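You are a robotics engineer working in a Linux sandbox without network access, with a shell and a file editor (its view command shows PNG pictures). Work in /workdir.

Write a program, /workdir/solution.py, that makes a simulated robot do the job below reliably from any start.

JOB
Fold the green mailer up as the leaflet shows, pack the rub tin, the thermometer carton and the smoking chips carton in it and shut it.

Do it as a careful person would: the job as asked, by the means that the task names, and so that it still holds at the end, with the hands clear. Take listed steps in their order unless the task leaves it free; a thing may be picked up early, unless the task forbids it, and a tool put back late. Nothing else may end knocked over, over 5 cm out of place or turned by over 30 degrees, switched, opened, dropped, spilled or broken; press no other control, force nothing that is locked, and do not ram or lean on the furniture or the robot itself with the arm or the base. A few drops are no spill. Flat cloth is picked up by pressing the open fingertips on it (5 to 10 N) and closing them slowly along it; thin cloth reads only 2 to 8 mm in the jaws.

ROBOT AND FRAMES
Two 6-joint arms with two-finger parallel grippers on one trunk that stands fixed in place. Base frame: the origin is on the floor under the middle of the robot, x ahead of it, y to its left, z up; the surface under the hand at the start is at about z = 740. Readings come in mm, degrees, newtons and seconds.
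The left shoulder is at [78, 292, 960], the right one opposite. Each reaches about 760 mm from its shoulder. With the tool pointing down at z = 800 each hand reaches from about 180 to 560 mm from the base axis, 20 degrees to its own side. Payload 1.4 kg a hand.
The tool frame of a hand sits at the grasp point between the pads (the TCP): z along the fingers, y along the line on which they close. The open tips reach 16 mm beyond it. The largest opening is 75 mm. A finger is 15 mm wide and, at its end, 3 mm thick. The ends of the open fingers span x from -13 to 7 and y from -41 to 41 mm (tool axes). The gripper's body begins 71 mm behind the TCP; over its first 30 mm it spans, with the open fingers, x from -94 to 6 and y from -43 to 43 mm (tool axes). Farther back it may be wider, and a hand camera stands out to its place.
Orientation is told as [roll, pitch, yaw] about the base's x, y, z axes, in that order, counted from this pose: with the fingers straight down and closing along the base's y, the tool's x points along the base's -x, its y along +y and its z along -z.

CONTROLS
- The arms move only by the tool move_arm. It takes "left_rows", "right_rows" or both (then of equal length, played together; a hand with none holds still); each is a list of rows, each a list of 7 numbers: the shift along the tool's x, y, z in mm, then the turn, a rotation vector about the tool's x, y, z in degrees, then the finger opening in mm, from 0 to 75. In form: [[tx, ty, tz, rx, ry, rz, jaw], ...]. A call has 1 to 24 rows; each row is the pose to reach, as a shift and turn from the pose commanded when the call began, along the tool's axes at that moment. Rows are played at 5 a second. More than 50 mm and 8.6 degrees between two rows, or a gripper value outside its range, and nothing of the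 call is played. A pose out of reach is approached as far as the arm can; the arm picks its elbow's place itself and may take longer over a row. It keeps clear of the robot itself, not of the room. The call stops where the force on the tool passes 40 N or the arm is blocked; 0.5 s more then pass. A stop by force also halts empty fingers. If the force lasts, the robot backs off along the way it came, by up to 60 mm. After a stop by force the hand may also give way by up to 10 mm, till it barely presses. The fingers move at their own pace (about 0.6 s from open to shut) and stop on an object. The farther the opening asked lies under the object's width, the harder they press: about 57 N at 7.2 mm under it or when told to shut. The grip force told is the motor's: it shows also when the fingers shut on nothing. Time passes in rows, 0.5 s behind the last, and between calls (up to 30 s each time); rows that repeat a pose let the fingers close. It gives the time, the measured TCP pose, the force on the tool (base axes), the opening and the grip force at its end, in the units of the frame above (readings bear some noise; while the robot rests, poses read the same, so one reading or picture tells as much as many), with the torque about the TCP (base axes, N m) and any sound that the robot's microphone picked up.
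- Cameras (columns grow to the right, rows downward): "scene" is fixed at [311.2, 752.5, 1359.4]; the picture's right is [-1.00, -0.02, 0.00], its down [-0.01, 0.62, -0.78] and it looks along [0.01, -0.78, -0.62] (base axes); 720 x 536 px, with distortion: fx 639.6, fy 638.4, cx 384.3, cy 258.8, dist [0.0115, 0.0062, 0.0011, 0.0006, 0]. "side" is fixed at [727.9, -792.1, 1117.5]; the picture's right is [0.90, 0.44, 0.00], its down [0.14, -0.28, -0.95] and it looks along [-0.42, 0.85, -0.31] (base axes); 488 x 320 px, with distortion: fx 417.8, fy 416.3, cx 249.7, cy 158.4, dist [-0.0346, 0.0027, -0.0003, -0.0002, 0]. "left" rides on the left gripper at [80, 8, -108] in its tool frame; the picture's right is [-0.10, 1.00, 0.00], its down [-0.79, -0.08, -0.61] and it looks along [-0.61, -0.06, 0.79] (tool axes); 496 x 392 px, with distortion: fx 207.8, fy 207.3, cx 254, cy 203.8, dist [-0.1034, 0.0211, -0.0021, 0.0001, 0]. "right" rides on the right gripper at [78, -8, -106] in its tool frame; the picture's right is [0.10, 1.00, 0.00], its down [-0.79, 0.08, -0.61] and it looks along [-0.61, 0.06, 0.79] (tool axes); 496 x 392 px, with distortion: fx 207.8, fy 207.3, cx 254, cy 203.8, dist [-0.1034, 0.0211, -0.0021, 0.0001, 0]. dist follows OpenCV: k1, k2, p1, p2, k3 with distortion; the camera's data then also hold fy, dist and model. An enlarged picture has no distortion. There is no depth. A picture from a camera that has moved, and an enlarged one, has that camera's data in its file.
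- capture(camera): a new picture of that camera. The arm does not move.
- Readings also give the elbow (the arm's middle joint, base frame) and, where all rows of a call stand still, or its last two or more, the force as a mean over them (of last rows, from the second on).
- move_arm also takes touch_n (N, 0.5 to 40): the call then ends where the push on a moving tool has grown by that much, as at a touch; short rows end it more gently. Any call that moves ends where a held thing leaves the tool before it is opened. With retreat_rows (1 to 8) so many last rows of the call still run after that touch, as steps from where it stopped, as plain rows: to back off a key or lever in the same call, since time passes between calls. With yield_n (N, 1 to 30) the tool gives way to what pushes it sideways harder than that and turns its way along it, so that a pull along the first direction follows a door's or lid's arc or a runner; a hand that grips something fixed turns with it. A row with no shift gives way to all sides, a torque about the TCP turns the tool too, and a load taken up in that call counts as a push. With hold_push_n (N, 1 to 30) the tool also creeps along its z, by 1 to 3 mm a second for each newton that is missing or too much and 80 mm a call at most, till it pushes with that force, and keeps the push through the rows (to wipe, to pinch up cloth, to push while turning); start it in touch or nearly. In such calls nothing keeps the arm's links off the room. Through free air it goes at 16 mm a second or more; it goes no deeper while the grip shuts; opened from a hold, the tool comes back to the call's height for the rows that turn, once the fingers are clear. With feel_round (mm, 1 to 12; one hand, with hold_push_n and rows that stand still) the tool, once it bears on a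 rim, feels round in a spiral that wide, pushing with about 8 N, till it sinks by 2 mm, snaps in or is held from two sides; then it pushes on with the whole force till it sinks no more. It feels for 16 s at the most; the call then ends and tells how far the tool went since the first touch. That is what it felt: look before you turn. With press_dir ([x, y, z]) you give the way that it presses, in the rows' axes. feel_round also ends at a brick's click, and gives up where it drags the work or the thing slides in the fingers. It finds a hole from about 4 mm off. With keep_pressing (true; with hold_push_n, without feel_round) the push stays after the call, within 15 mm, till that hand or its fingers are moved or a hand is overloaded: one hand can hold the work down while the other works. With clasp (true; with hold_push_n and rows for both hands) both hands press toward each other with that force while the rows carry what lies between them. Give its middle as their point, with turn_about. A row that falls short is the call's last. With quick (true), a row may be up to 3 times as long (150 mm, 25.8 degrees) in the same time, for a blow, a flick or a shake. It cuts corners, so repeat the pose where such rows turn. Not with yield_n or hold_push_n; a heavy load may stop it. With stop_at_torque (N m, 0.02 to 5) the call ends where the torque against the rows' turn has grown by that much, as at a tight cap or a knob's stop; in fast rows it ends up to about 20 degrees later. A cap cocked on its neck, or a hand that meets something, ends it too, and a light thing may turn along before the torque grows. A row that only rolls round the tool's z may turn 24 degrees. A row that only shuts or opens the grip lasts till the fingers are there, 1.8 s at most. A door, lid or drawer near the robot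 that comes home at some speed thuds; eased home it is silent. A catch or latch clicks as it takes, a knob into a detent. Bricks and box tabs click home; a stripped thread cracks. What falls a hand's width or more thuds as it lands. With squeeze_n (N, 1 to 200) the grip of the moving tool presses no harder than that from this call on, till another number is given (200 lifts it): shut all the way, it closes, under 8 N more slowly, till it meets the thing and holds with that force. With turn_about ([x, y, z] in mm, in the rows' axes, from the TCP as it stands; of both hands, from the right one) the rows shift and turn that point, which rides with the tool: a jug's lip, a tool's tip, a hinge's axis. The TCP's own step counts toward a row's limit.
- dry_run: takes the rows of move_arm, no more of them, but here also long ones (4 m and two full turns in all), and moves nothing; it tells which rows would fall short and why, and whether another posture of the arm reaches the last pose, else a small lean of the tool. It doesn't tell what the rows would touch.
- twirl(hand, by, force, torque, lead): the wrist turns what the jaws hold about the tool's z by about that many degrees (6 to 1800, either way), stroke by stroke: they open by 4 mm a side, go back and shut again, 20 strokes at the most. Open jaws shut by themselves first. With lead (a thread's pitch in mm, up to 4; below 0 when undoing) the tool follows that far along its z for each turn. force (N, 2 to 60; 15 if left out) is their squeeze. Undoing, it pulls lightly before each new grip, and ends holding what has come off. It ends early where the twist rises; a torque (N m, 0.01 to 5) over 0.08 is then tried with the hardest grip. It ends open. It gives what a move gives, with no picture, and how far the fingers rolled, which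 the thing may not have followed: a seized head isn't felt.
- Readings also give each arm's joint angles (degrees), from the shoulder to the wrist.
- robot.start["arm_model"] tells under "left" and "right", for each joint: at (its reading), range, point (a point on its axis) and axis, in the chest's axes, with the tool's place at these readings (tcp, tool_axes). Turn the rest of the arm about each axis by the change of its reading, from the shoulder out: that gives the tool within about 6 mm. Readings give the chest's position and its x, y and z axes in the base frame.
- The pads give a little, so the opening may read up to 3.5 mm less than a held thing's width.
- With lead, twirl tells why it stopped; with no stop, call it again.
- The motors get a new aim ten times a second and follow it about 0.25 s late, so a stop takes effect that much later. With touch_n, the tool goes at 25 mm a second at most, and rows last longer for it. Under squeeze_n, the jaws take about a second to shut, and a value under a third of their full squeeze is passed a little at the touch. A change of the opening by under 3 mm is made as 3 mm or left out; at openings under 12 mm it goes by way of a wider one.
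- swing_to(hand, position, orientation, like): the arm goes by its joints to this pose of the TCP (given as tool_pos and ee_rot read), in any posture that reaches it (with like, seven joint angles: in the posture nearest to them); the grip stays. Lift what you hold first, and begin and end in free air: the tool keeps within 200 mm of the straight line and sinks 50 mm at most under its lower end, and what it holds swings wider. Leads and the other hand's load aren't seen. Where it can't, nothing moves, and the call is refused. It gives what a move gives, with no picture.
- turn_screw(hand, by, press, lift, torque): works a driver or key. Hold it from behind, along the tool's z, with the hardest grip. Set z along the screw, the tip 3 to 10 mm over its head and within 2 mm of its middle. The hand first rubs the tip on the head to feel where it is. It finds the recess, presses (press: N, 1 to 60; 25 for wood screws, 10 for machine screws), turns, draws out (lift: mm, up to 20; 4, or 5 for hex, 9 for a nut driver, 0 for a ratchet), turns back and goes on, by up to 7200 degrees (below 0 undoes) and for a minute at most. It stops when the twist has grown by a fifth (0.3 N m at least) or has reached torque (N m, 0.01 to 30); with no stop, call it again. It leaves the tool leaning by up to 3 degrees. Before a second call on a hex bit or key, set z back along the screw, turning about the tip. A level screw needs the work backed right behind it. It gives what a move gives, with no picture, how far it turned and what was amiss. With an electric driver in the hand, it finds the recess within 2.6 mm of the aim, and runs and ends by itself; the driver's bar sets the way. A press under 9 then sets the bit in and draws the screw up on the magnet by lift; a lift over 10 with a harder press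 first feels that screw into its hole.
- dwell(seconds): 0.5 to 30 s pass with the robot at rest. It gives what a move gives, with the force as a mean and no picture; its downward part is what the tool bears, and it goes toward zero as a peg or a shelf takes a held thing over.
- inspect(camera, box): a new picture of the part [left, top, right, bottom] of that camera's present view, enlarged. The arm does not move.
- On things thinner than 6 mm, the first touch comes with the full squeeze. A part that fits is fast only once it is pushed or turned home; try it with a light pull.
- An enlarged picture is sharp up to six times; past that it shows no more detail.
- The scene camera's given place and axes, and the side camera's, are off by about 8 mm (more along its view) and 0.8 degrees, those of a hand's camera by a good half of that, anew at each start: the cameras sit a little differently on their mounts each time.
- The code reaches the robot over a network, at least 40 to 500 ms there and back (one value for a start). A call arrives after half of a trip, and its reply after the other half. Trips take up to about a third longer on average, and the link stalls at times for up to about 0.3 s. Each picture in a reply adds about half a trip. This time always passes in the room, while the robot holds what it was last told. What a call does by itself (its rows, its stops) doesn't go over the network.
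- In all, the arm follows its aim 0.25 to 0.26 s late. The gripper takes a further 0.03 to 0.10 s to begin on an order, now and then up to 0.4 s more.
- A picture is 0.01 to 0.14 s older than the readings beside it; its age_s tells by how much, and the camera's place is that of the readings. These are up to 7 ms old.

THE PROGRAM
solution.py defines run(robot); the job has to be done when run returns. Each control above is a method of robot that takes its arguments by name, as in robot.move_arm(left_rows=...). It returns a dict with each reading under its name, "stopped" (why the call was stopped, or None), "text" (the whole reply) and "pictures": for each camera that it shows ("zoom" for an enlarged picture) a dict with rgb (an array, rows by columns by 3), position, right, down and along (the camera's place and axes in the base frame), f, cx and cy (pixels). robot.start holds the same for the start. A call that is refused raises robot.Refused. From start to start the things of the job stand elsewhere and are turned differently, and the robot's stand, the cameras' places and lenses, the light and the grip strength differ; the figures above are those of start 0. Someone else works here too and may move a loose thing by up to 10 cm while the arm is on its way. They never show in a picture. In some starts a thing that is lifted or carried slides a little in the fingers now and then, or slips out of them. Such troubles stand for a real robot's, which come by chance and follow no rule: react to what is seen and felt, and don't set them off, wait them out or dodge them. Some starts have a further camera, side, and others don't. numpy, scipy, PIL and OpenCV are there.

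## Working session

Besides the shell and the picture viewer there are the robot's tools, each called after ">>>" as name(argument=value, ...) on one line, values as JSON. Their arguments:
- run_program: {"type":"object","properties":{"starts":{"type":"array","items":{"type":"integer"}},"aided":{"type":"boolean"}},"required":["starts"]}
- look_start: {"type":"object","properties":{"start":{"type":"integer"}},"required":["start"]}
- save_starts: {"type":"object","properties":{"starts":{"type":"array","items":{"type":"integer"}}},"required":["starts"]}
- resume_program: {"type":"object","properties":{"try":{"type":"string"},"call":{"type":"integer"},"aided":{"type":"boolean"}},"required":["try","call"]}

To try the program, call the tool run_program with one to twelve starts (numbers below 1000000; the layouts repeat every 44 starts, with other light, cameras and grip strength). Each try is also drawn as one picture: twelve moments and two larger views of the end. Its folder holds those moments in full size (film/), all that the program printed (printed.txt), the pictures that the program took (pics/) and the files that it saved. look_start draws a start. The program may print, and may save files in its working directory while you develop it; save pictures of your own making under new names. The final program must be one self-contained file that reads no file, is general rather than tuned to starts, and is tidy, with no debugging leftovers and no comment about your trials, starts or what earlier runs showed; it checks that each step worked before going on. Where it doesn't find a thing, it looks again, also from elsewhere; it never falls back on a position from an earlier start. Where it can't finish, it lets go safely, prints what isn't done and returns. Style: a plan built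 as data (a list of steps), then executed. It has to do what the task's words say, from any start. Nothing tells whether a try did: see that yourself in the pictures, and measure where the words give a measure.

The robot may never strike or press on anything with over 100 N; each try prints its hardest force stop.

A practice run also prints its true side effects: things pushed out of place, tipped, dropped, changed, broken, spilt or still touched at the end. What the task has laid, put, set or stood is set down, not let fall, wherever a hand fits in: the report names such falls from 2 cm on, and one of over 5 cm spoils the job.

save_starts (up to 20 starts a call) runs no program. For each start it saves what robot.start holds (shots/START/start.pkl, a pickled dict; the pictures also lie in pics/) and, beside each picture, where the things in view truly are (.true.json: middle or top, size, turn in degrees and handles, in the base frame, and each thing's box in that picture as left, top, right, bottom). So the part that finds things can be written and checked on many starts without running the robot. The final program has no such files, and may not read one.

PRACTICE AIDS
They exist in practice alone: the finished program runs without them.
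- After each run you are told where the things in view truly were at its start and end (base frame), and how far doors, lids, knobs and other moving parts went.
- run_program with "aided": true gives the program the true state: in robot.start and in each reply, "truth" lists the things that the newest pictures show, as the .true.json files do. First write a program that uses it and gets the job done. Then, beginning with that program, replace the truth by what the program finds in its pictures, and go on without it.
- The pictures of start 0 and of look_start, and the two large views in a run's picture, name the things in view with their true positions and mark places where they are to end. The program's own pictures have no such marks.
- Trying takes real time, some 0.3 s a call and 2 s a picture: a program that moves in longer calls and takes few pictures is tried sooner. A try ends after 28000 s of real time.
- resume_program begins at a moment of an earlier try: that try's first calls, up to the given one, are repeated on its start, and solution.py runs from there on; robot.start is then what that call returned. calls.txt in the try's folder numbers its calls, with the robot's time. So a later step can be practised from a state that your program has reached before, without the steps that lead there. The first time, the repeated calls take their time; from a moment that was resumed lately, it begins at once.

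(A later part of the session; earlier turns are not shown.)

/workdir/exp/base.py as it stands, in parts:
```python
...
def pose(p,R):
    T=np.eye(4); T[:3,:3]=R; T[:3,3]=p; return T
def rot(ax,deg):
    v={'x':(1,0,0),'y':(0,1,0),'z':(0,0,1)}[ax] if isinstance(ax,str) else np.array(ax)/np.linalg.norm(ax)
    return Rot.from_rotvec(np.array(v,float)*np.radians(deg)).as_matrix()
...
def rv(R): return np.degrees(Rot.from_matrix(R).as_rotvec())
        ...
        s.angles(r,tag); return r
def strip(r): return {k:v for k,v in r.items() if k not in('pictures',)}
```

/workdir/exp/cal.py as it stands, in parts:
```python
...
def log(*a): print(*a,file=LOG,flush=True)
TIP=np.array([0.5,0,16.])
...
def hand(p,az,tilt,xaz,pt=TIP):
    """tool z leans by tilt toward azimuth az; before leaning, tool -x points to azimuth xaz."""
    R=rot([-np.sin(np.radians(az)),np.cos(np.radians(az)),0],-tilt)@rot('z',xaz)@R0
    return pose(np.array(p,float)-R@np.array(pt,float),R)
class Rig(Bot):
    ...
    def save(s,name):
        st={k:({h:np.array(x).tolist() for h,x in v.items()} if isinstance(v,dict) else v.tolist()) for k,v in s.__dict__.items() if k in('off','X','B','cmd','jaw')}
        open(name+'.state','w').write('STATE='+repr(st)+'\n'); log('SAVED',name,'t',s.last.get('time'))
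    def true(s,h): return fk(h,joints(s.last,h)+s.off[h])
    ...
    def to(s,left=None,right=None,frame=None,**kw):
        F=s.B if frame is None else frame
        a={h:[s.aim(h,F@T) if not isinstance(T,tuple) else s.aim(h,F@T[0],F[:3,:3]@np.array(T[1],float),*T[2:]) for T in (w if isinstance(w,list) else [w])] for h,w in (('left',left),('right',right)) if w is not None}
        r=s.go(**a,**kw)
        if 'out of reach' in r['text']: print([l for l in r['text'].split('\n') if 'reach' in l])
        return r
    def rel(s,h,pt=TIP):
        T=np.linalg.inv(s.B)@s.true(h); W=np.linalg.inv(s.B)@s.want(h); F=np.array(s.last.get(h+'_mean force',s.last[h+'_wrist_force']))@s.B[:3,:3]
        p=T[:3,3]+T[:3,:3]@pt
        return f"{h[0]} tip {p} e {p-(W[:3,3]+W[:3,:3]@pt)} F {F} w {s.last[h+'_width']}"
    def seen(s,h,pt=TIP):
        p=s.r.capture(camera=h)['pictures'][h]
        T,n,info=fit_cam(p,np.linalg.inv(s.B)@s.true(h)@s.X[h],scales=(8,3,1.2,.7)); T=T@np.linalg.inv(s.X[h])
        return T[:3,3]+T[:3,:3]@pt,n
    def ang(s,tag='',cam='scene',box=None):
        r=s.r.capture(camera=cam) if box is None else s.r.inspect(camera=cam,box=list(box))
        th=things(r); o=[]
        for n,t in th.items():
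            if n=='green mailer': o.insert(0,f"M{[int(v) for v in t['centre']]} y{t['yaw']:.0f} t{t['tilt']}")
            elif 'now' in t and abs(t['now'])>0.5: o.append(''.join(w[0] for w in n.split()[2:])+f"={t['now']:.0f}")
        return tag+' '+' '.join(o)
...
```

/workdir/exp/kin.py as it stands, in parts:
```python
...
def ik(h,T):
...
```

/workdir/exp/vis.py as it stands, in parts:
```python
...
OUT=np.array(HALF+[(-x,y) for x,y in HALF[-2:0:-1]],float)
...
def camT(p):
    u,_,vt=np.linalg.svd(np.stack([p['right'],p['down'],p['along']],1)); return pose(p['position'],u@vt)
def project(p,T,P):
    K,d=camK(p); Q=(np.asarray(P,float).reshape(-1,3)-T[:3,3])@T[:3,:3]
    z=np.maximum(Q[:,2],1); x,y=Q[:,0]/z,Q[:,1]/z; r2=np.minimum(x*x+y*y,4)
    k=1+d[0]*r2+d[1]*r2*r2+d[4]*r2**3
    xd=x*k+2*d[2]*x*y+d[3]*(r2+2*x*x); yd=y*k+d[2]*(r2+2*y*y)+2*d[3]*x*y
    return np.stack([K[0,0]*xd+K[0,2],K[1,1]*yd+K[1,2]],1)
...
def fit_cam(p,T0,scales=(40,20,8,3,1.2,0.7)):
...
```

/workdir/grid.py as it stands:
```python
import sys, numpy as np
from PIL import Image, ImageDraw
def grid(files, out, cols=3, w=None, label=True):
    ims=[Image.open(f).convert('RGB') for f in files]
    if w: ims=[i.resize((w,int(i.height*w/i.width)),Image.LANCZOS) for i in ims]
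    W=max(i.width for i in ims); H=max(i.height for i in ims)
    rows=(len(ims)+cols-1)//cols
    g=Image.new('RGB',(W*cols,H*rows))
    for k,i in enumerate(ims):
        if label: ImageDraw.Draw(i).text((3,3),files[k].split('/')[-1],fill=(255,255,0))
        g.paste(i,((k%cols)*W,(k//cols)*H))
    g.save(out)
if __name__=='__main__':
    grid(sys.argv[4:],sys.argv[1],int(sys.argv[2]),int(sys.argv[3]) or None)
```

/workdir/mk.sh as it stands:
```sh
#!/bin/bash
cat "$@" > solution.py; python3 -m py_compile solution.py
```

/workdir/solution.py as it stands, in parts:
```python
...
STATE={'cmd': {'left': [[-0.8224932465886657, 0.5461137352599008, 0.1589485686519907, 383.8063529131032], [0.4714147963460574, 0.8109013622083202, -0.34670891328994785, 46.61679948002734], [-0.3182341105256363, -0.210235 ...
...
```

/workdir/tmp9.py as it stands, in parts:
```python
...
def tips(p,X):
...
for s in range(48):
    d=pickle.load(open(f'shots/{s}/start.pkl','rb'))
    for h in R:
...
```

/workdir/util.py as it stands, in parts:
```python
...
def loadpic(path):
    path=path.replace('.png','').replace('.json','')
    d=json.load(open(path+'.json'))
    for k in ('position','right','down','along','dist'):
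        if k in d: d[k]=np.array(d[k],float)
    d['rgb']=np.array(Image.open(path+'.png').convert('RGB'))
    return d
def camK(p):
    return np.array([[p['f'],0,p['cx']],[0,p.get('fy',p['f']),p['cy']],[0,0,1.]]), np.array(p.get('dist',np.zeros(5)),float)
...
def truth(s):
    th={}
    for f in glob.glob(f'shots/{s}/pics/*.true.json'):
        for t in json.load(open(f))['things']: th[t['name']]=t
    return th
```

```bash
cd /workdir && d=$(ls -d runs/* | tail -1); echo $d; cat $d/log.txt
```

```text
runs/017_start16
r tip [218.  -16.4  26.2] e [ 1.8 -1.4 -1.3] F [ 0.   1.4 -0.6] w 0.0  M[385, 6, 741] y-92 t0 riw=44
60 r tip [198.4 -16.2  43.9] e [ 1.2 -1.2 -2.6] F [ 0.9  0.1 -1.1] w 0.0  M[385, 6, 741] y-92 t0 riw=51 rwt=2 row=3
   back r tip [214.4 -16.9  28.3] e [-1.9 -1.9  0.8] F [-1.  -2.2  1.2] w 0.0  M[385, 6, 741] y-92 t0 riw=44 rwt=1 row=1
85 r tip [178.6 -15.4  50.7] e [ 2.9 -0.4 -2.7] F [ 2.6  2.8 -1.5] w 0.0  M[385, 6, 741] y-92 t0 riw=72 rwt=6 row=4
   back r tip [215.5 -16.5  28. ] e [-0.7 -1.5  0.5] F [-1.2 -1.6  1.2] w 0.0  M[385, 6, 741] y-92 t0 riw=44 rwt=1 row=1
85 r tip [178.4 -14.5  51.5] e [ 2.7  0.5 -1.8] F [ 1.6  2.6 -0.8] w 0.0  M[385, 6, 741] y-92 t0 riw=72 rwt=6 row=4
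   back r tip [215.1 -16.7  28.5] e [-1.1 -1.7  1. ] F [-1.3 -1.9  1.4] w 0.0  M[385, 6, 741] y-92 t0 riw=44 rwt=1 row=1
85 r tip [179.3 -14.5  50.5] e [ 3.6  0.5 -2.8] F [ 1.5  0.9 -0.6] w 0.0  M[385, 6, 741] y-92 t0 riw=71 rwt=6 row=4
   back r tip [215.8 -15.4  27.8] e [-0.4 -0.4  0.3] F [-1.3 -2.3  1.1] w 0.0  M[385, 6, 741] y-92 t0 riw=44 rwt=1 row=1
110 r tip [159.5 -16.1  46.2] e [ 6.1 -1.1 -4.1] F [ 1.8 -0.3 -0.8] w 0.0  M[385, 6, 741] y-92 t0 riw=96 rwt=10 row=6
   back r tip [216.4 -15.6  28.2] e [ 0.2 -0.6  0.7] F [-1.6 -2.7  1.3] w 0.0  M[385, 6, 741] y-92 t0 riw=49 rwt=1 row=1
135 r tip [141.8 -17.2  38.1] e [ 7.3 -2.2 -0.2] F [ 3.  -2.6  0.8] w 0.0  M[385, 6, 741] y-92 t0 riw=126 rwt=10 row=6
   back r tip [215.4 -16.1  28.6] e [-0.8 -1.1  1.1] F [-1.2 -0.9  0.7] w 0.0  M[385, 5, 741] y-92 t0 riw=66 rwt=1 row=1
160 r tip [128.7 -16.4  21.4] e [ 6.3 -1.4  2.1] F [ 3.1 -2.5  1.4] w 0.0  M[385, 5, 741] y-92 t0 riw=153 rwt=9
   back r tip [216.3 -14.9  28.2] e [0.  0.1 0.7] F [-1.7 -2.7  1.3] w 0.0  M[385, 5, 741] y-92 t0 riw=81 rwt=1 row=1
178 r tip [125.5 -17.    9.2] e [ 6.3 -2.   5.9] F [ 3.6 -2.4  4. ] w 0.0  M[385, 5, 741] y-92 t0 riw=154 rwt=26
   back r tip [216.5 -15.7  28.2] e [ 0.2 -0.7  0.7] F [-1.4 -2.1  0.8] w 0.0  M[385, 5, 741] y-92 t0 riw=87 rwt=10
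SAVED d t 131.8
```

```bash
cd /workdir
tail -2 runs/017_start16/calls.txt; cat > exp/e9.py <<'E'
def run(robot):
    b=Rig(robot,STATE)
    def S(a,r=52,t=20):
        c,s=np.cos(np.radians(a)),np.sin(np.radians(a))
        return hand([171.2+r*c,-15,1.5+r*s],180,t,90)
    b.to(right=[hand([240,-15,100],180,10,90),hand([145,-15,100],180,0,90),S(125,t=0)],jaw=0)
    for a in (45,5):
        b.to(right=[S(x,t=0) for x in np.linspace(125,a,6)],hold=2,step=10); log(a,b.rel('right'),b.ang(cam='right'))
        b.to(right=[S(x,t=0) for x in np.linspace(a,125,6)],hold=2,step=10); log('  back',b.rel('right'),b.ang(cam='right'))
    b.to(right=hand([145,-15,110],180,0,90),left=[hand([-30,0,40],30,25,60),hand([-170,-20,90],30,25,60)])
    IN=np.array([0.5,-39,16]); OU=np.array([0.5,37.5,16])
    O=lambda y,z,t: hand([35,y,z],90,t,180,OU)
    b.to(right=O(-130,40,7),jaw=75)
    b.to(right=O(-130,6,7),hold=3); log(b.rel('right',OU),b.seen('right',OU))
    b.to(right=(O(-128,3,7),[0,0,-2],OU),hold=1,step=4); log(b.rel('right',OU),b.seen('right',OU))
    b.to(right=(O(-119,3,7),[0,0,-2],OU),hold=2,step=4); log(b.rel('right',OU),b.seen('right',OU),b.ang(cam='right'))
    p=(np.linalg.inv(b.B)@b.true('right')@np.r_[IN,1])[:3]; log(p)
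    I=lambda t,f: (hand([35,p[1],7],90,t,180,IN),[0,0,-f],IN)
    b.to(right=I(2,15),hold=2,step=8); log(b.rel('right',IN),b.seen('right',IN),b.seen('right',OU))
    b.to(right=I(2,15),hold=6,jaw=50,squeeze_n=10); log(b.rel('right',IN),b.seen('right',IN),b.ang(cam='right'))
    for t in (-5,-12,-20,-28,-36):
        b.to(right=I(t,16),hold=2,turn=3); log(t,b.rel('right',IN),b.ang(cam='right'),b.ang(cam='side') if t==-20 else '')
    b.to(right=I(-36,5),hold=3,jaw=75); log(b.rel('right',IN),b.ang(cam='right'))
    b.to(right=hand([35,p[1]-10,60],90,-20,180,IN),hold=2); log(b.rel('right',IN),b.ang(cam='right'))
    b.save('e')
E
./mk.sh exp/base.py exp/kin.py exp/vis.py exp/cal.py runs/017_start16/d.state exp/e9.py
cat > tmp1.py <<'E'
exec(open('solution.py').read())
B=np.array(STATE['B']); IN=np.array([0.5,-39,16])
for t in (7,0,-20,-30,-36,-45): print(t,ik('right',B@hand([35,-46,7],90,t,180,IN)))
E
python3 tmp1.py; rm -f log.txt
```

```text
90 131.8 s move_arm
91 131.8 s capture
7 [ 54.8  40.9 102.9  32.4  95.9 -32.7]
0 [ 52.1  43.   97.2  39.8  90.  -35.1]
-20 [ 45.3  54.2  75.6  63.9  75.3 -43.7]
-30 [ 42.4  63.3  60.3  78.5  69.2 -49. ]
-36 [ 40.8  70.5  48.2  89.   66.1 -52.4]
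-45 None
```

```bash
cd /workdir && sed -i 's/(-5,-12,-20,-28,-36)/(-5,-12,-20,-26,-30)/; s/I(-36,5)/I(-30,5)/' exp/e9.py && ./mk.sh exp/base.py exp/kin.py exp/vis.py exp/cal.py runs/017_start16/d.state exp/e9.py
```

```text
(no output)
```

>>> resume_program(try="017_start16", call=91, aided=true)

```text
start 16: the program ran to its end; ended at 181 s after 39 calls; force stops 0; side effects: none; picture: runs/018_start16/film.png
truly, at the start (base frame, mm): green mailer middle [384.0, 6.0, 741.0], turned -92.0 degrees; rub tin middle [377.0, 312.0, 748.0], turned 58.0 degrees; green mailer inside top [388.0, 6.0, 743.0], turned -92.0 degrees; thermometer carton middle [599.0, -280.0, 748.0], turned 98.0 degrees; smoking chips carton middle [612.0, 310.0, 748.0], turned -140.0 degrees; green mailer left wall top middle [391.0, 174.0, 741.0], turned to -0.0 degrees (shut 90.0, open 0.0); green mailer left outer wall middle [389.0, 135.0, 741.0], turned to -0.0 degrees (shut 90.0, open 0.0); green mailer left inner wall middle [393.0, 212.0, 741.0], turned to -0.0 degrees (shut 90.0, open 0.0); green mailer left front ear middle [303.0, 123.0, 741.0], turned to -0.0 degrees (shut 90.0, open 0.0); green mailer right front ear middle [294.0, -103.0, 741.0], turned to -0.0 degrees (shut 90.0, open 0.0); green mailer left back ear middle [474.0, 116.0, 741.0], turned to 0.0 degrees (shut 90.0, open 0.0); green mailer front wall middle [297.0, 10.0, 741.0], turned to 0.0 degrees (shut 90.0, open 0.0); green mailer right outer wall middle [379.0, -122.0, 741.0], turned to -0.0 degrees (shut 90.0, open 0.0); green mailer right wall top middle [377.0, -161.0, 741.0], turned to -0.0 degrees (shut 90.0, open 0.0); green mailer back wall middle [471.0, 3.0,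 741.0], turned to -0.0 degrees (shut 90.0, open 0.0); green mailer right inner wall middle [376.0, -199.0, 741.0], turned to -0.0 degrees (shut 90.0, open 0.0)
truly, at the end (base frame, mm): green mailer middle [384.0, 5.0, 742.0], turned -92.0 degrees; rub tin middle [377.0, 312.0, 748.0], turned 58.0 degrees; green mailer inside top [388.0, 5.0, 743.0], turned -92.0 degrees; thermometer carton middle [599.0, -280.0, 748.0], turned 98.0 degrees; smoking chips carton middle [612.0, 310.0, 748.0], turned -140.0 degrees; green mailer front wall middle [298.0, 9.0, 747.0], turned to 8.8 degrees (shut 90.0, open 0.0); green mailer left wall top middle [391.0, 173.0, 742.0], turned to 0.0 degrees (shut 90.0, open 0.0); green mailer left inner wall middle [393.0, 211.0, 742.0], turned to 0.0 degrees (shut 90.0, open 0.0); green mailer right front ear middle [294.0, -104.0, 747.0], turned to 0.0 degrees (shut 90.0, open 0.0); green mailer left outer wall middle [390.0, 134.0, 742.0], turned to 0.0 degrees (shut 90.0, open 0.0); green mailer left front ear middle [304.0, 121.0, 747.0], turned to 0.0 degrees (shut 90.0, open 0.0); green mailer right outer wall middle [379.0, -124.0, 742.0], turned to 0.0 degrees (shut 90.0, open 0.0); green mailer left back ear middle [474.0, 114.0, 742.0], turned to 0.0 degrees (shut 90.0, open 0.0); green mailer right wall top middle [377.0, -162.0, 742.0], turned to 6.3 degrees (shut 90.0, open 0.0); green mailer back wall middle [471.0, 1.0, 742.0], turned to -0.0 degrees (shut 90.0, open 0.0); green mailer right inner wall middle [376.0, -194.0, 762.0], turned to 29.3 degrees (shut 90.0, open 0.0)
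truly, parts that move: green mailer left wall top turns from 90 (shut) to 0 (open) degrees: -0 at the start, -0 to -0 on the way, 0 at the end; green mailer left outer wall turns from 90 (shut) to 0 (open) degrees: -0 at the start, -0 to -0 on the way, 0 at the end; green mailer left inner wall turns from 90 (shut) to 0 (open) degrees: -0 at the start, -0 to -0 on the way, 0 at the end; green mailer left front ear turns from 90 (shut) to 0 (open) degrees: -0 at the start, -0 to -0 on the way, 0 at the end; green mailer right front ear turns from 90 (shut) to 0 (open) degrees: -0 at the start, -0 to -0 on the way, 0 at the end; green mailer left back ear turns from 90 (shut) to 0 (open) degrees: 0 at the start, 0 to 0 on the way, 0 at the end; green mailer front wall turns from 90 (shut) to 0 (open) degrees: 0 at the start, 0 to 31.1 on the way, 8.8 at the end; green mailer right outer wall turns from 90 (shut) to 0 (open) degrees: -0 at the start, -0 to 5.7 on the way, 0 at the end
```

```bash
cd /workdir && d=$(ls -d runs/* | tail -1); echo $d; cat $d/log.txt
```

```text
runs/018_start16
45 r tip [203.9 -13.7  39.9] e [-4.1  1.3  1.6] F [-0.9 -0.2  1. ] w 0.0  M[385, 5, 741] y-92 t0 riw=42 rwt=4
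  back r tip [142.3 -15.6  45.7] e [ 1.  -0.6  1.6] F [ 1.5 -2.9  0.5] w 0.0  M[385, 5, 741] y-92 t0 riw=67 rwt=6
5 r tip [219.  -14.2  10.3] e [-4.   0.8  4.2] F [-1.3  0.7  1.4] w 0.0  M[385, 5, 741] y-92 t0 riw=3 rwt=2
  back r tip [142.3 -17.   45.7] e [ 0.9 -2.   1.6] F [ 1.9 -2.9  0.1] w 0.0  M[385, 5, 741] y-92 t0 rwt=6 riw=29
r tip [  33.6 -128.3   10. ] e [-1.4  1.7  4. ] F [0.  0.2 0.9] w 75.0 (array([  33.5, -128.4,    6.4]), 441)
r tip [  33.9 -129.     6.2] e [-2.5  0.4  6.9] F [ 0.2 -0.7  4.9] w 75.0 (array([  34.1, -128.5,    2.7]), 425)
r tip [  35.1 -127.     6. ] e [-1.2 -6.6  6.8] F [ 2.6 -4.   4. ] w 75.0 (array([  34. , -128.4,    2.5]), 415)  M[385, 5, 742] y-92 t0 rwt=6 riw=29
[ 35.1 -50.9  14.3]
r tip [ 35.3 -53.9   7.3] e [-15.   27.9  37.5] F [ 1.9 -0.7 16.1] w 75.0 (array([ 34.3, -52. ,   5.6]), 411) (array([  34. , -128.5,    3. ]), 414)
r tip [ 34.2 -53.2   7.5] e [-16.   28.6  37.7] F [ 0.7 -0.1 15.5] w 68.7 (array([ 34.2, -49.6,   5.3]), 403)  M[384, 5, 742] y-93 t0 rwt=6 riw=29
-5 r tip [ 35.3 -51.5   7.1] e [-12.   25.1  38.3] F [ 1.8 -2.2 16.4] w 68.6  M[384, 5, 741] y-93 t0 fw=6 rwt=6 riw=29 
-12 r tip [ 35.2 -51.2   7.4] e [-7.7 16.8 38.9] F [ 0.7 -2.8 16.7] w 68.5  M[384, 5, 741] y-93 t0 fw=13 rwt=6 riw=29 
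-20 r tip [ 34.5 -50.7   7.6] e [-3.6  6.8 41.4] F [ 1.3 -2.9 15.6] w 68.3  M[384, 5, 741] y-93 t0 fw=21 rwt=6 riw=29  M[384, 5, 741] y-93 t0 fw=21 rwt=6 riw=29
-26 r tip [ 35.  -50.6   7.3] e [ 0.5 -1.  44.4] F [ 1.  -2.4 16.3] w 67.3  M[384, 5, 741] y-93 t0 fw=27 rwt=6 riw=29 
-30 r tip [ 35.  -50.7   7.3] e [ 2.5 -6.1 47.3] F [ 1.6 -3.6 15.7] w 67.3  M[384, 5, 741] y-93 t0 fw=31 rwt=6 
r tip [ 35.7 -54.6  10.2] e [ 1.8 -6.  18. ] F [ 1.4 -2.1  5.3] w 74.8  M[384, 5, 742] y-93 t0 fw=9 rwt=6 riw=29
r tip [ 34.  -59.7  57.5] e [-1.   1.2 -2.5] F [-1.8  2.2 -0.1] w 75.0  M[384, 5, 742] y-92 t0 fw=9 rwt=6 riw=29
SAVED e t 181.3
```

```bash
cd /workdir
ls runs/018_start16/pics | grep -v json | tr '\n' ' '; python3 -c "
import cv2,glob
f=glob.glob('runs/018_start16/pics/*side.png')[0]; im=cv2.imread(f); print(im.shape); cv2.imwrite('v/a.png',cv2.resize(im,None,fx=2,fy=2,interpolation=cv2.INTER_CUBIC))"
```

```text
115_right.png 118_right.png 121_right.png 123_right.png 126_right.png 130_right.png 133_right.png 135_right.png 136_right.png 138_right.png 139_right.png 142_right.png 143_right.png 145_right.png 147_right.png 149_right.png 150_side.png 152_right.png 154_right.png 157_right.png 159_right.png (320, 488, 3)
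```

View /workdir/v/a.png

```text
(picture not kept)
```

```bash
cd /workdir && cat util.py; cat > topview.py <<'E'
import numpy as np,cv2,pickle,json,sys,glob
exec(open('exp/base.py').read()); exec(open('exp/vis.py').read())
def top(s,res=3.0):
    st=pickle.load(open(f'shots/{s}/start.pkl','rb'))
    xs=np.arange(950,50,-res); ys=np.arange(560,-560,-res); Y,X=np.meshgrid(ys,xs); P=np.stack([X,Y,np.full_like(X,740)],-1).reshape(-1,3)
    out=np.zeros(X.shape+(3,),np.uint8)
    for c in ('side','left','right','scene'):
        if c not in st['pictures'] or (c!='scene' and c!='side'): continue
        p=st['pictures'][c]; T=camT(p); uv=project(p,T,P).astype(np.float32).reshape(X.shape+(2,)); H,W=p['rgb'].shape[:2]
        im=cv2.remap(p['rgb'],uv[...,0],uv[...,1],cv2.INTER_LINEAR); ok=(uv[...,0]>0)&(uv[...,0]<W-1)&(uv[...,1]>0)&(uv[...,1]<H-1)
        im=np.clip(im*(110/np.median(p['rgb'])),0,255).astype(np.uint8); out[ok]=im[ok]
    px=lambda q: np.int32(np.stack([(560-q[:,1])/res,(950-q[:,0])/res],1))
    th={}
    for f in glob.glob(f'shots/{s}/pics/*.true.json'):
        for t in json.load(open(f))['things']: th[t['name']]=t
    m=th['green mailer']; R=rot('z',m['yaw'])[:2,:2]
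    cv2.polylines(out,[px(OUT@R.T+m['centre'][:2])],True,(0,255,0),1)
    cv2.polylines(out,[px(OUT@rot('z',-90)[:2,:2].T+[370,0])],True,(255,0,255),1)
    for n,t in th.items():
        if 'mailer' in n: continue
        a,b=t['size'][:2]; cv2.polylines(out,[px(np.array([[a,b],[-a,b],[-a,-b],[a,-b]])/2@rot('z',t['yaw'])[:2,:2].T+t['centre'][:2])],True,(255,255,0),1)
    cv2.putText(out,str(s),(3,18),0,.7,(255,255,255),2)
    return out[...,::-1]
if __name__=='__main__':
    for k in range(3):
        ims=[top(s) for s in range(16*k,16*k+16)]
        cv2.imwrite(f'v/top{k}.png',np.vstack([np.hstack(ims[4*i:4*i+4]) for i in range(4 if k<2 else 3)]))
E
python3 topview.py
```

```text
import json, numpy as np, cv2, pickle, glob
from PIL import Image
def loadpic(path):
    path=path.replace('.png','').replace('.json','')
    d=json.load(open(path+'.json'))
    for k in ('position','right','down','along','dist'):
        if k in d: d[k]=np.array(d[k],float)
    d['rgb']=np.array(Image.open(path+'.png').convert('RGB'))
    return d
def camK(p):
    return np.array([[p['f'],0,p['cx']],[0,p.get('fy',p['f']),p['cy']],[0,0,1.]]), np.array(p.get('dist',np.zeros(5)),float)
def camT(p):
    R=np.stack([p['right'],p['down'],p['along']],1); u,_,vt=np.linalg.svd(R)
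    T=np.eye(4); T[:3,:3]=u@vt; T[:3,3]=p['position']; return T
def proj(p,P,T=None):
    T=camT(p) if T is None else T
    K,d=camK(p); Q=(np.asarray(P,float).reshape(-1,3)-T[:3,3])@T[:3,:3]
    x,y=Q[:,0]/Q[:,2],Q[:,1]/Q[:,2]; r2=x*x+y*y
    k=1+d[0]*r2+d[1]*r2*r2+d[4]*r2**3
    xd=x*k+2*d[2]*x*y+d[3]*(r2+2*x*x); yd=y*k+d[2]*(r2+2*y*y)+2*d[3]*x*y
    return np.stack([K[0,0]*xd+K[0,2],K[1,1]*yd+K[1,2]],1)
def truth(s):
    th={}
    for f in glob.glob(f'shots/{s}/pics/*.true.json'):
        for t in json.load(open(f))['things']: th[t['name']]=t
    return th
```

View /workdir/v/top0.png

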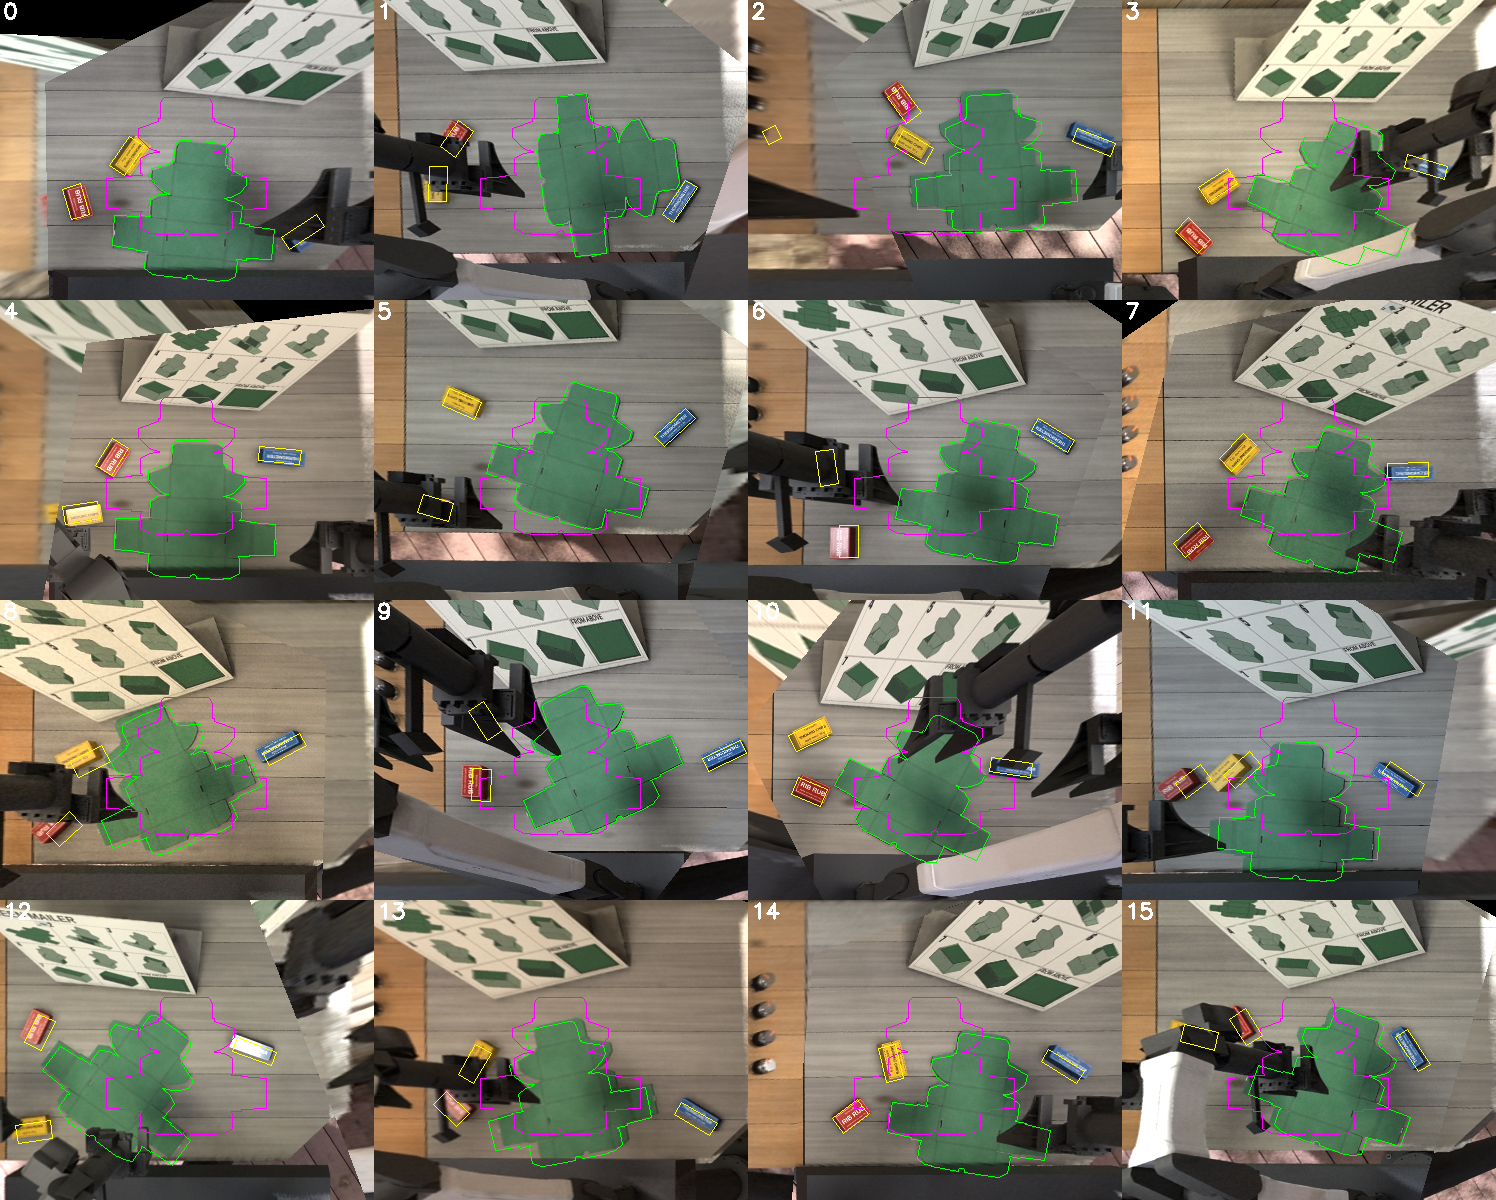

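View /workdir/v/top1.png

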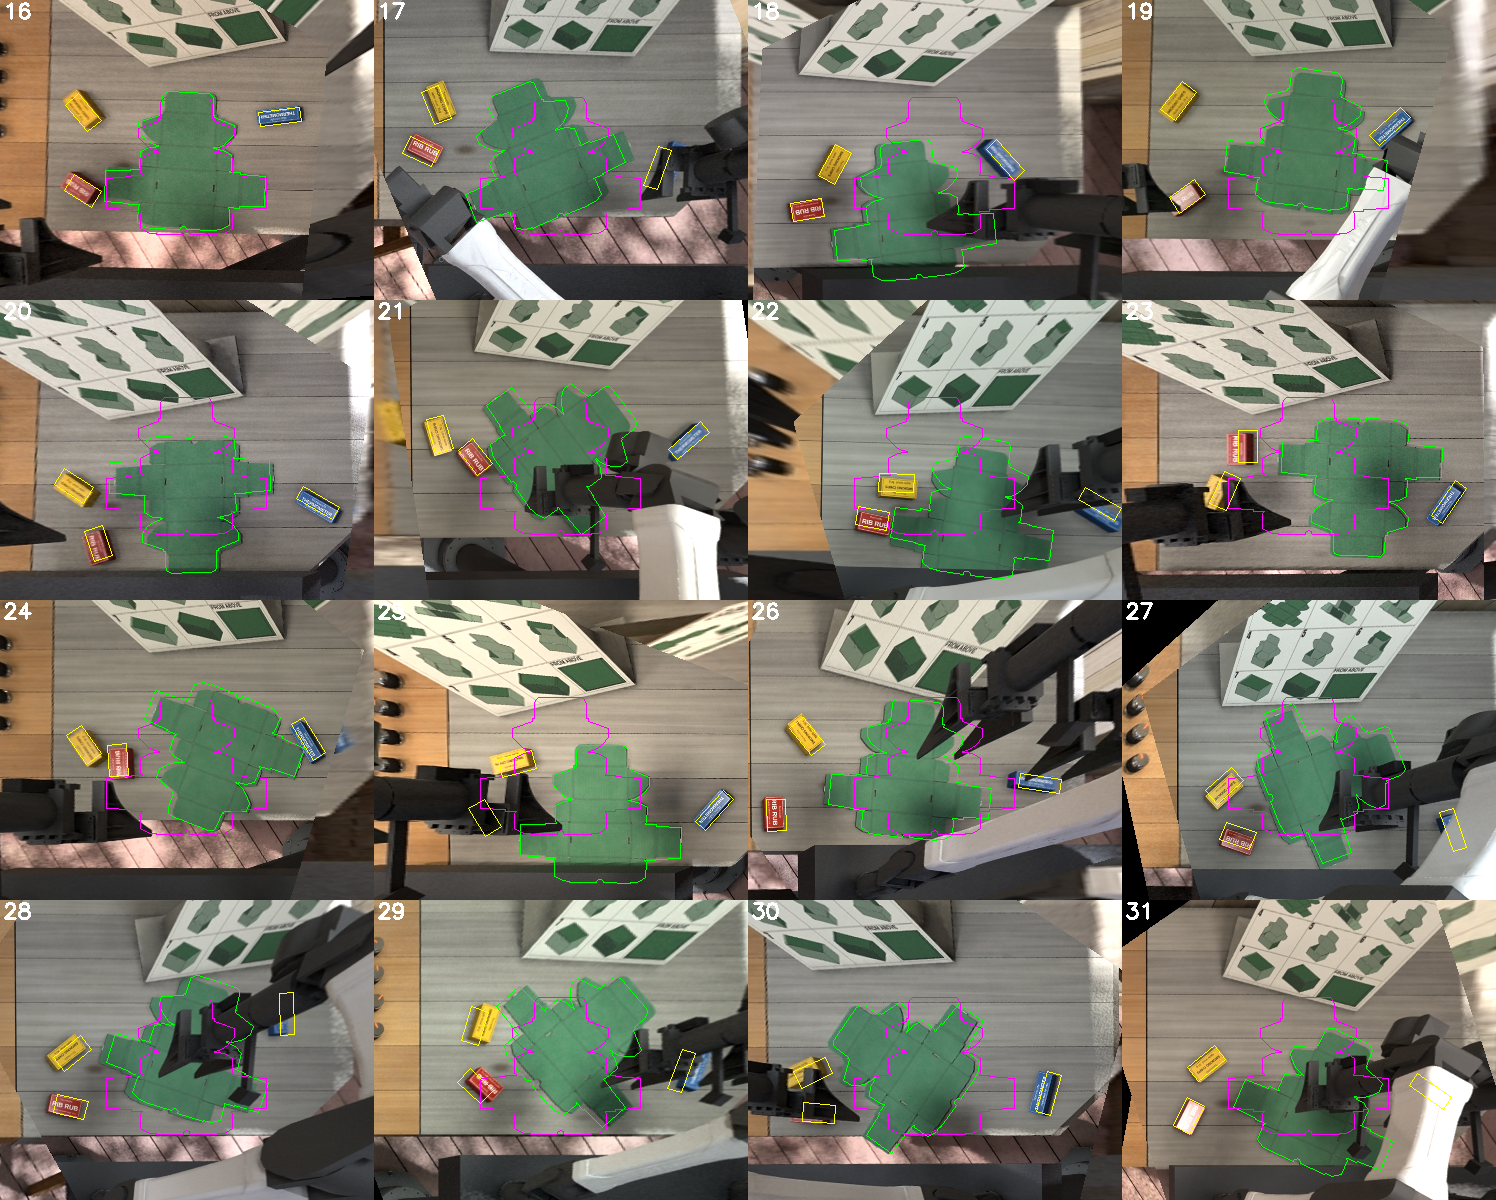

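View /workdir/v/top2.png

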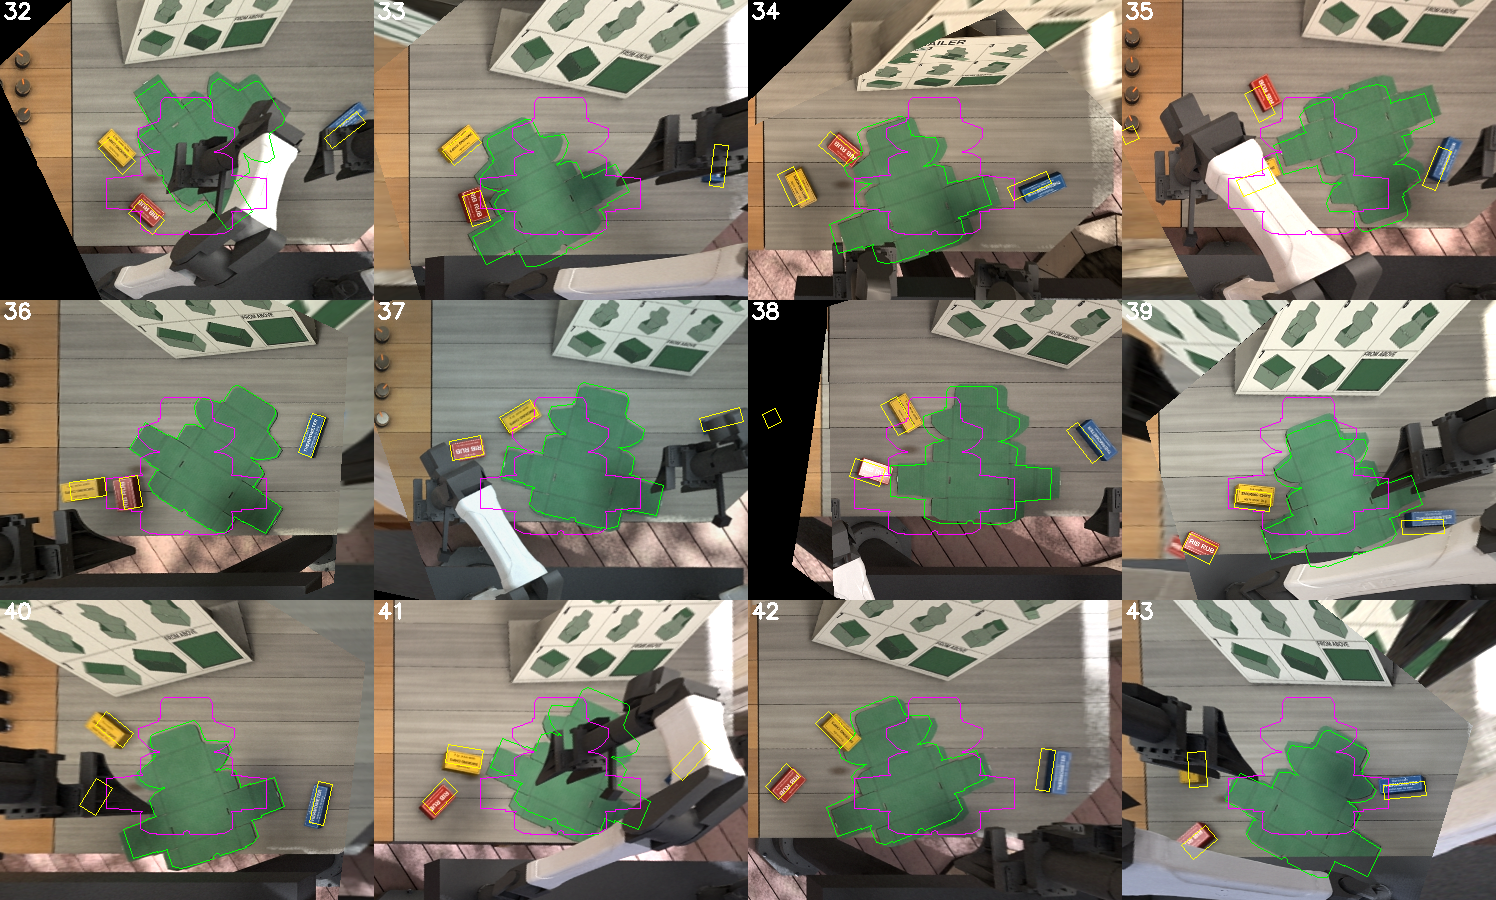

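```bash
cd /workdir
cat > tmp1.py <<'E'
from util import *
def ray(p,u):
    K,d=camK(p); x=cv2.undistortPoints(np.array([[u]],float),K,d).ravel(); T=camT(p); return T[:3,3],T[:3,:3]@np.r_[x,1]
L=[]
for f,us in (('start0/pics/000_scene',[(474,83),(520,300),(562,530)]),('runs/018_start16/pics/150_side',[(313.5,281),(399,184)])):
    p=loadpic(f)
    for u in us:
        o,d=ray(p,u); L.append((o,d)); print(o.round(),[(z,(o+d*(z-o[2])/d[2]).round()[:2].tolist()) for z in (740,780,800,820,850)])
E
python3 tmp1.py; python3 grid.py v/a.png 3 500 shots/20/pics/000_scene.png shots/25/pics/000_scene.png shots/11/pics/000_scene.png shots/18/pics/000_scene.png shots/0/pics/000_side.png shots/4/pics/000_side.png
```

```text
[ 311.  752. 1359.] [(740, [124.0, -706.0]), (780, [136.0, -612.0]), (800, [142.0, -565.0]), (820, [148.0, -518.0]), (850, [157.0, -447.0])]
[ 311.  752. 1359.] [(740, [128.0, 64.0]), (780, [140.0, 109.0]), (800, [146.0, 131.0]), (820, [152.0, 153.0]), (850, [161.0, 187.0])]
[ 311.  752. 1359.] [(740, [138.0, 411.0]), (780, [149.0, 433.0]), (800, [154.0, 444.0]), (820, [160.0, 455.0]), (850, [168.0, 472.0])]
[  34.  748. 1103.] [(740, [237.0, 278.0]), (780, [215.0, 330.0]), (800, [203.0, 355.0]), (820, [192.0, 381.0]), (850, [175.0, 420.0])]
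[  34.  748. 1103.] [(740, [232.0, -200.0]), (780, [210.0, -96.0]), (800, [199.0, -43.0]), (820, [189.0, 9.0]), (850, [172.0, 87.0])]
```

View /workdir/v/a.png

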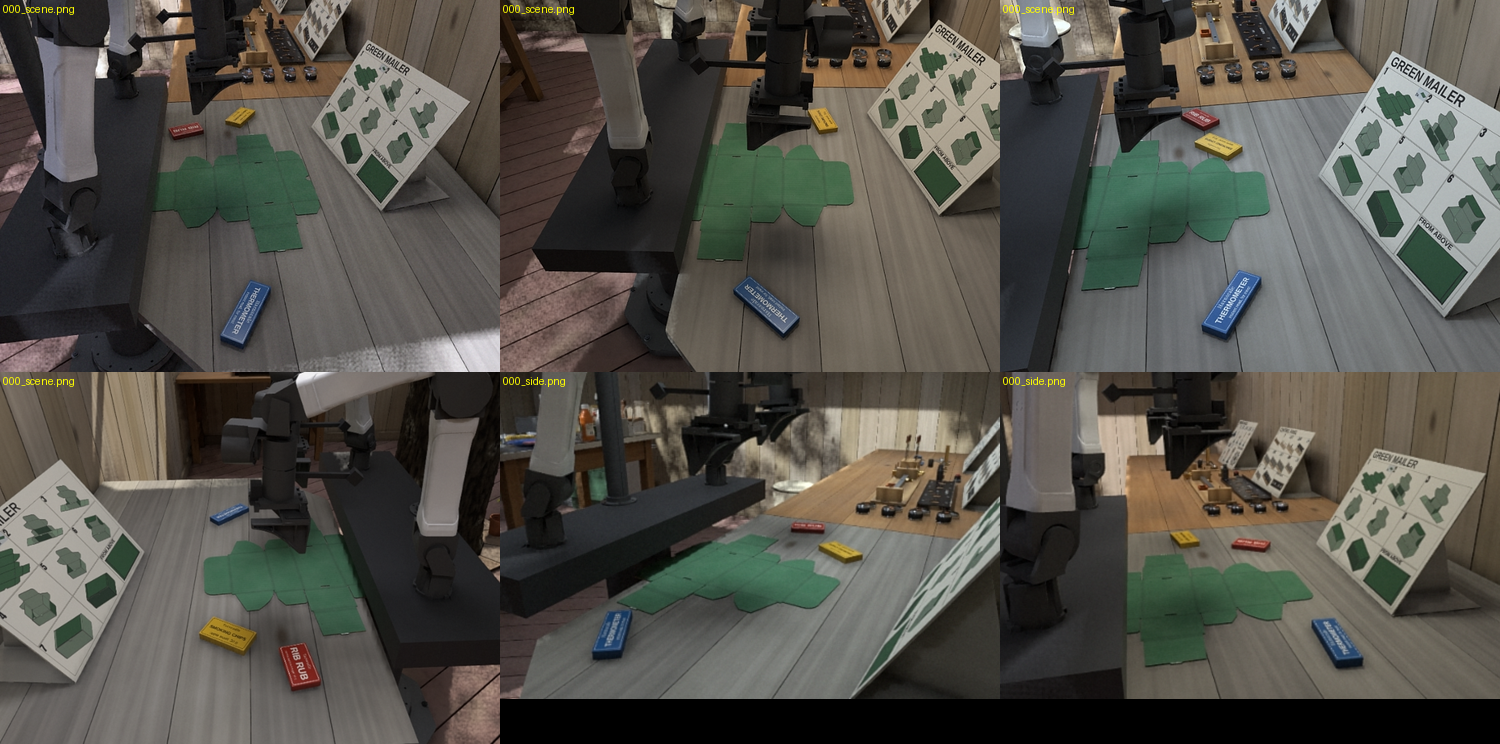

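```bash
cd /workdir
cat > exp/ops.py <<'E'
def cs(a): return np.cos(np.radians(a)),np.sin(np.radians(a))
def fix(b,h,pt=TIP):
    p=b.r.capture(camera=h)['pictures'][h]; A=b.true(h)
    T,n,info=fit_cam(p,np.linalg.inv(b.B)@A@b.X[h],scales=(15,8,3,1.2,.7)); T=T@np.linalg.inv(b.X[h])
    B=A@np.linalg.inv(T); R=rot('z',np.degrees(np.arctan2(B[1,0]-B[0,1],B[0,0]+B[1,1])))
    new=pose((A@np.r_[pt,1])[:3]-R@(T@np.r_[pt,1])[:3],R)
    log('  fix',h,n,new[:3,3]-b.B[:3,3],rv(b.B[:3,:3].T@B[:3,:3]))
    if n>150: b.B=new
def where(b,h,pt=TIP): return (np.linalg.inv(b.B)@b.true(h)@np.r_[pt,1])[:3]
def pinch(b,h,E,az,xaz,lift,gap=2.5,P=16,S=10,verbose=True):
    u=np.r_[cs(az),0]; sg=np.sign(np.r_[cs(xaz+90),0]@u)
    OU=np.array([.5,37.5*sg,16]); IN=np.array([.5,-39*sg,16])
    goal=np.r_[E,0]+gap*u
    O=lambda p,z: hand([p[0],p[1],z],az,-4,xaz,OU)
    b.to(**{h:O(goal,45)},jaw=75); b.to(**{h:O(goal,9)},hold=3); fix(b,h,OU)
    p=goal.copy()
    for k in range(3):
        b.to(**{h:O(p,8)},hold=2); e=where(b,h,OU)-goal; log('  aim',e)
        if np.hypot(*e[:2])<1: break
        p[:2]-=e[:2]
    q=p-76.3*u
    I=lambda t,f: (hand([q[0],q[1],5.5],az,t,xaz,IN),[0,0,-f],IN)
    b.to(**{h:[I(-4,0),I(-4,4)]},hold=1,step=4); log('  down',b.rel(h,IN),where(b,h,OU))
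    b.to(**{h:I(-3,P)},hold=1,step=10)
    b.to(**{h:I(-3,P)},hold=5,jaw=45,squeeze_n=S); log('  shut',b.rel(h,IN),b.ang(cam=h))
    for ts in np.array_split(np.arange(3,lift+1,3),3):
        b.to(**{h:[I(t,P) for t in ts]},hold=1,turn=4); log('  ',ts[-1],b.rel(h,IN),b.ang(cam=h))
    return I,u,q,IN
E
cat > exp/e10.py <<'E'
def run(robot):
    b=Rig(robot,STATE)
    b.to(left=hand([-220,-20,120],30,25,60))
    I,u,q,IN=pinch(b,'right',[110,120],90,180,54)
    log(b.ang(cam='side'),b.ang())
    b.to(right=[I(t,10) for t in (45,36,27)],jaw=45,hold=0); log(b.rel('right',IN),b.ang(cam='right'))
    b.to(right=I(27,3),jaw=75,hold=3); log(b.rel('right',IN),b.ang(cam='right'))
    b.to(right=[hand([q[0]+25,q[1]+2,12],90,27,180,IN),hand([q[0]+90,q[1],25],90,27,180,IN)],step=10,hold=2); log(b.rel('right',IN),b.ang(cam='right'))
    b.save('f')
E
./mk.sh exp/base.py exp/kin.py exp/vis.py exp/cal.py exp/ops.py runs/008_start16/a.state exp/e10.py
```

```text
(no output)
```

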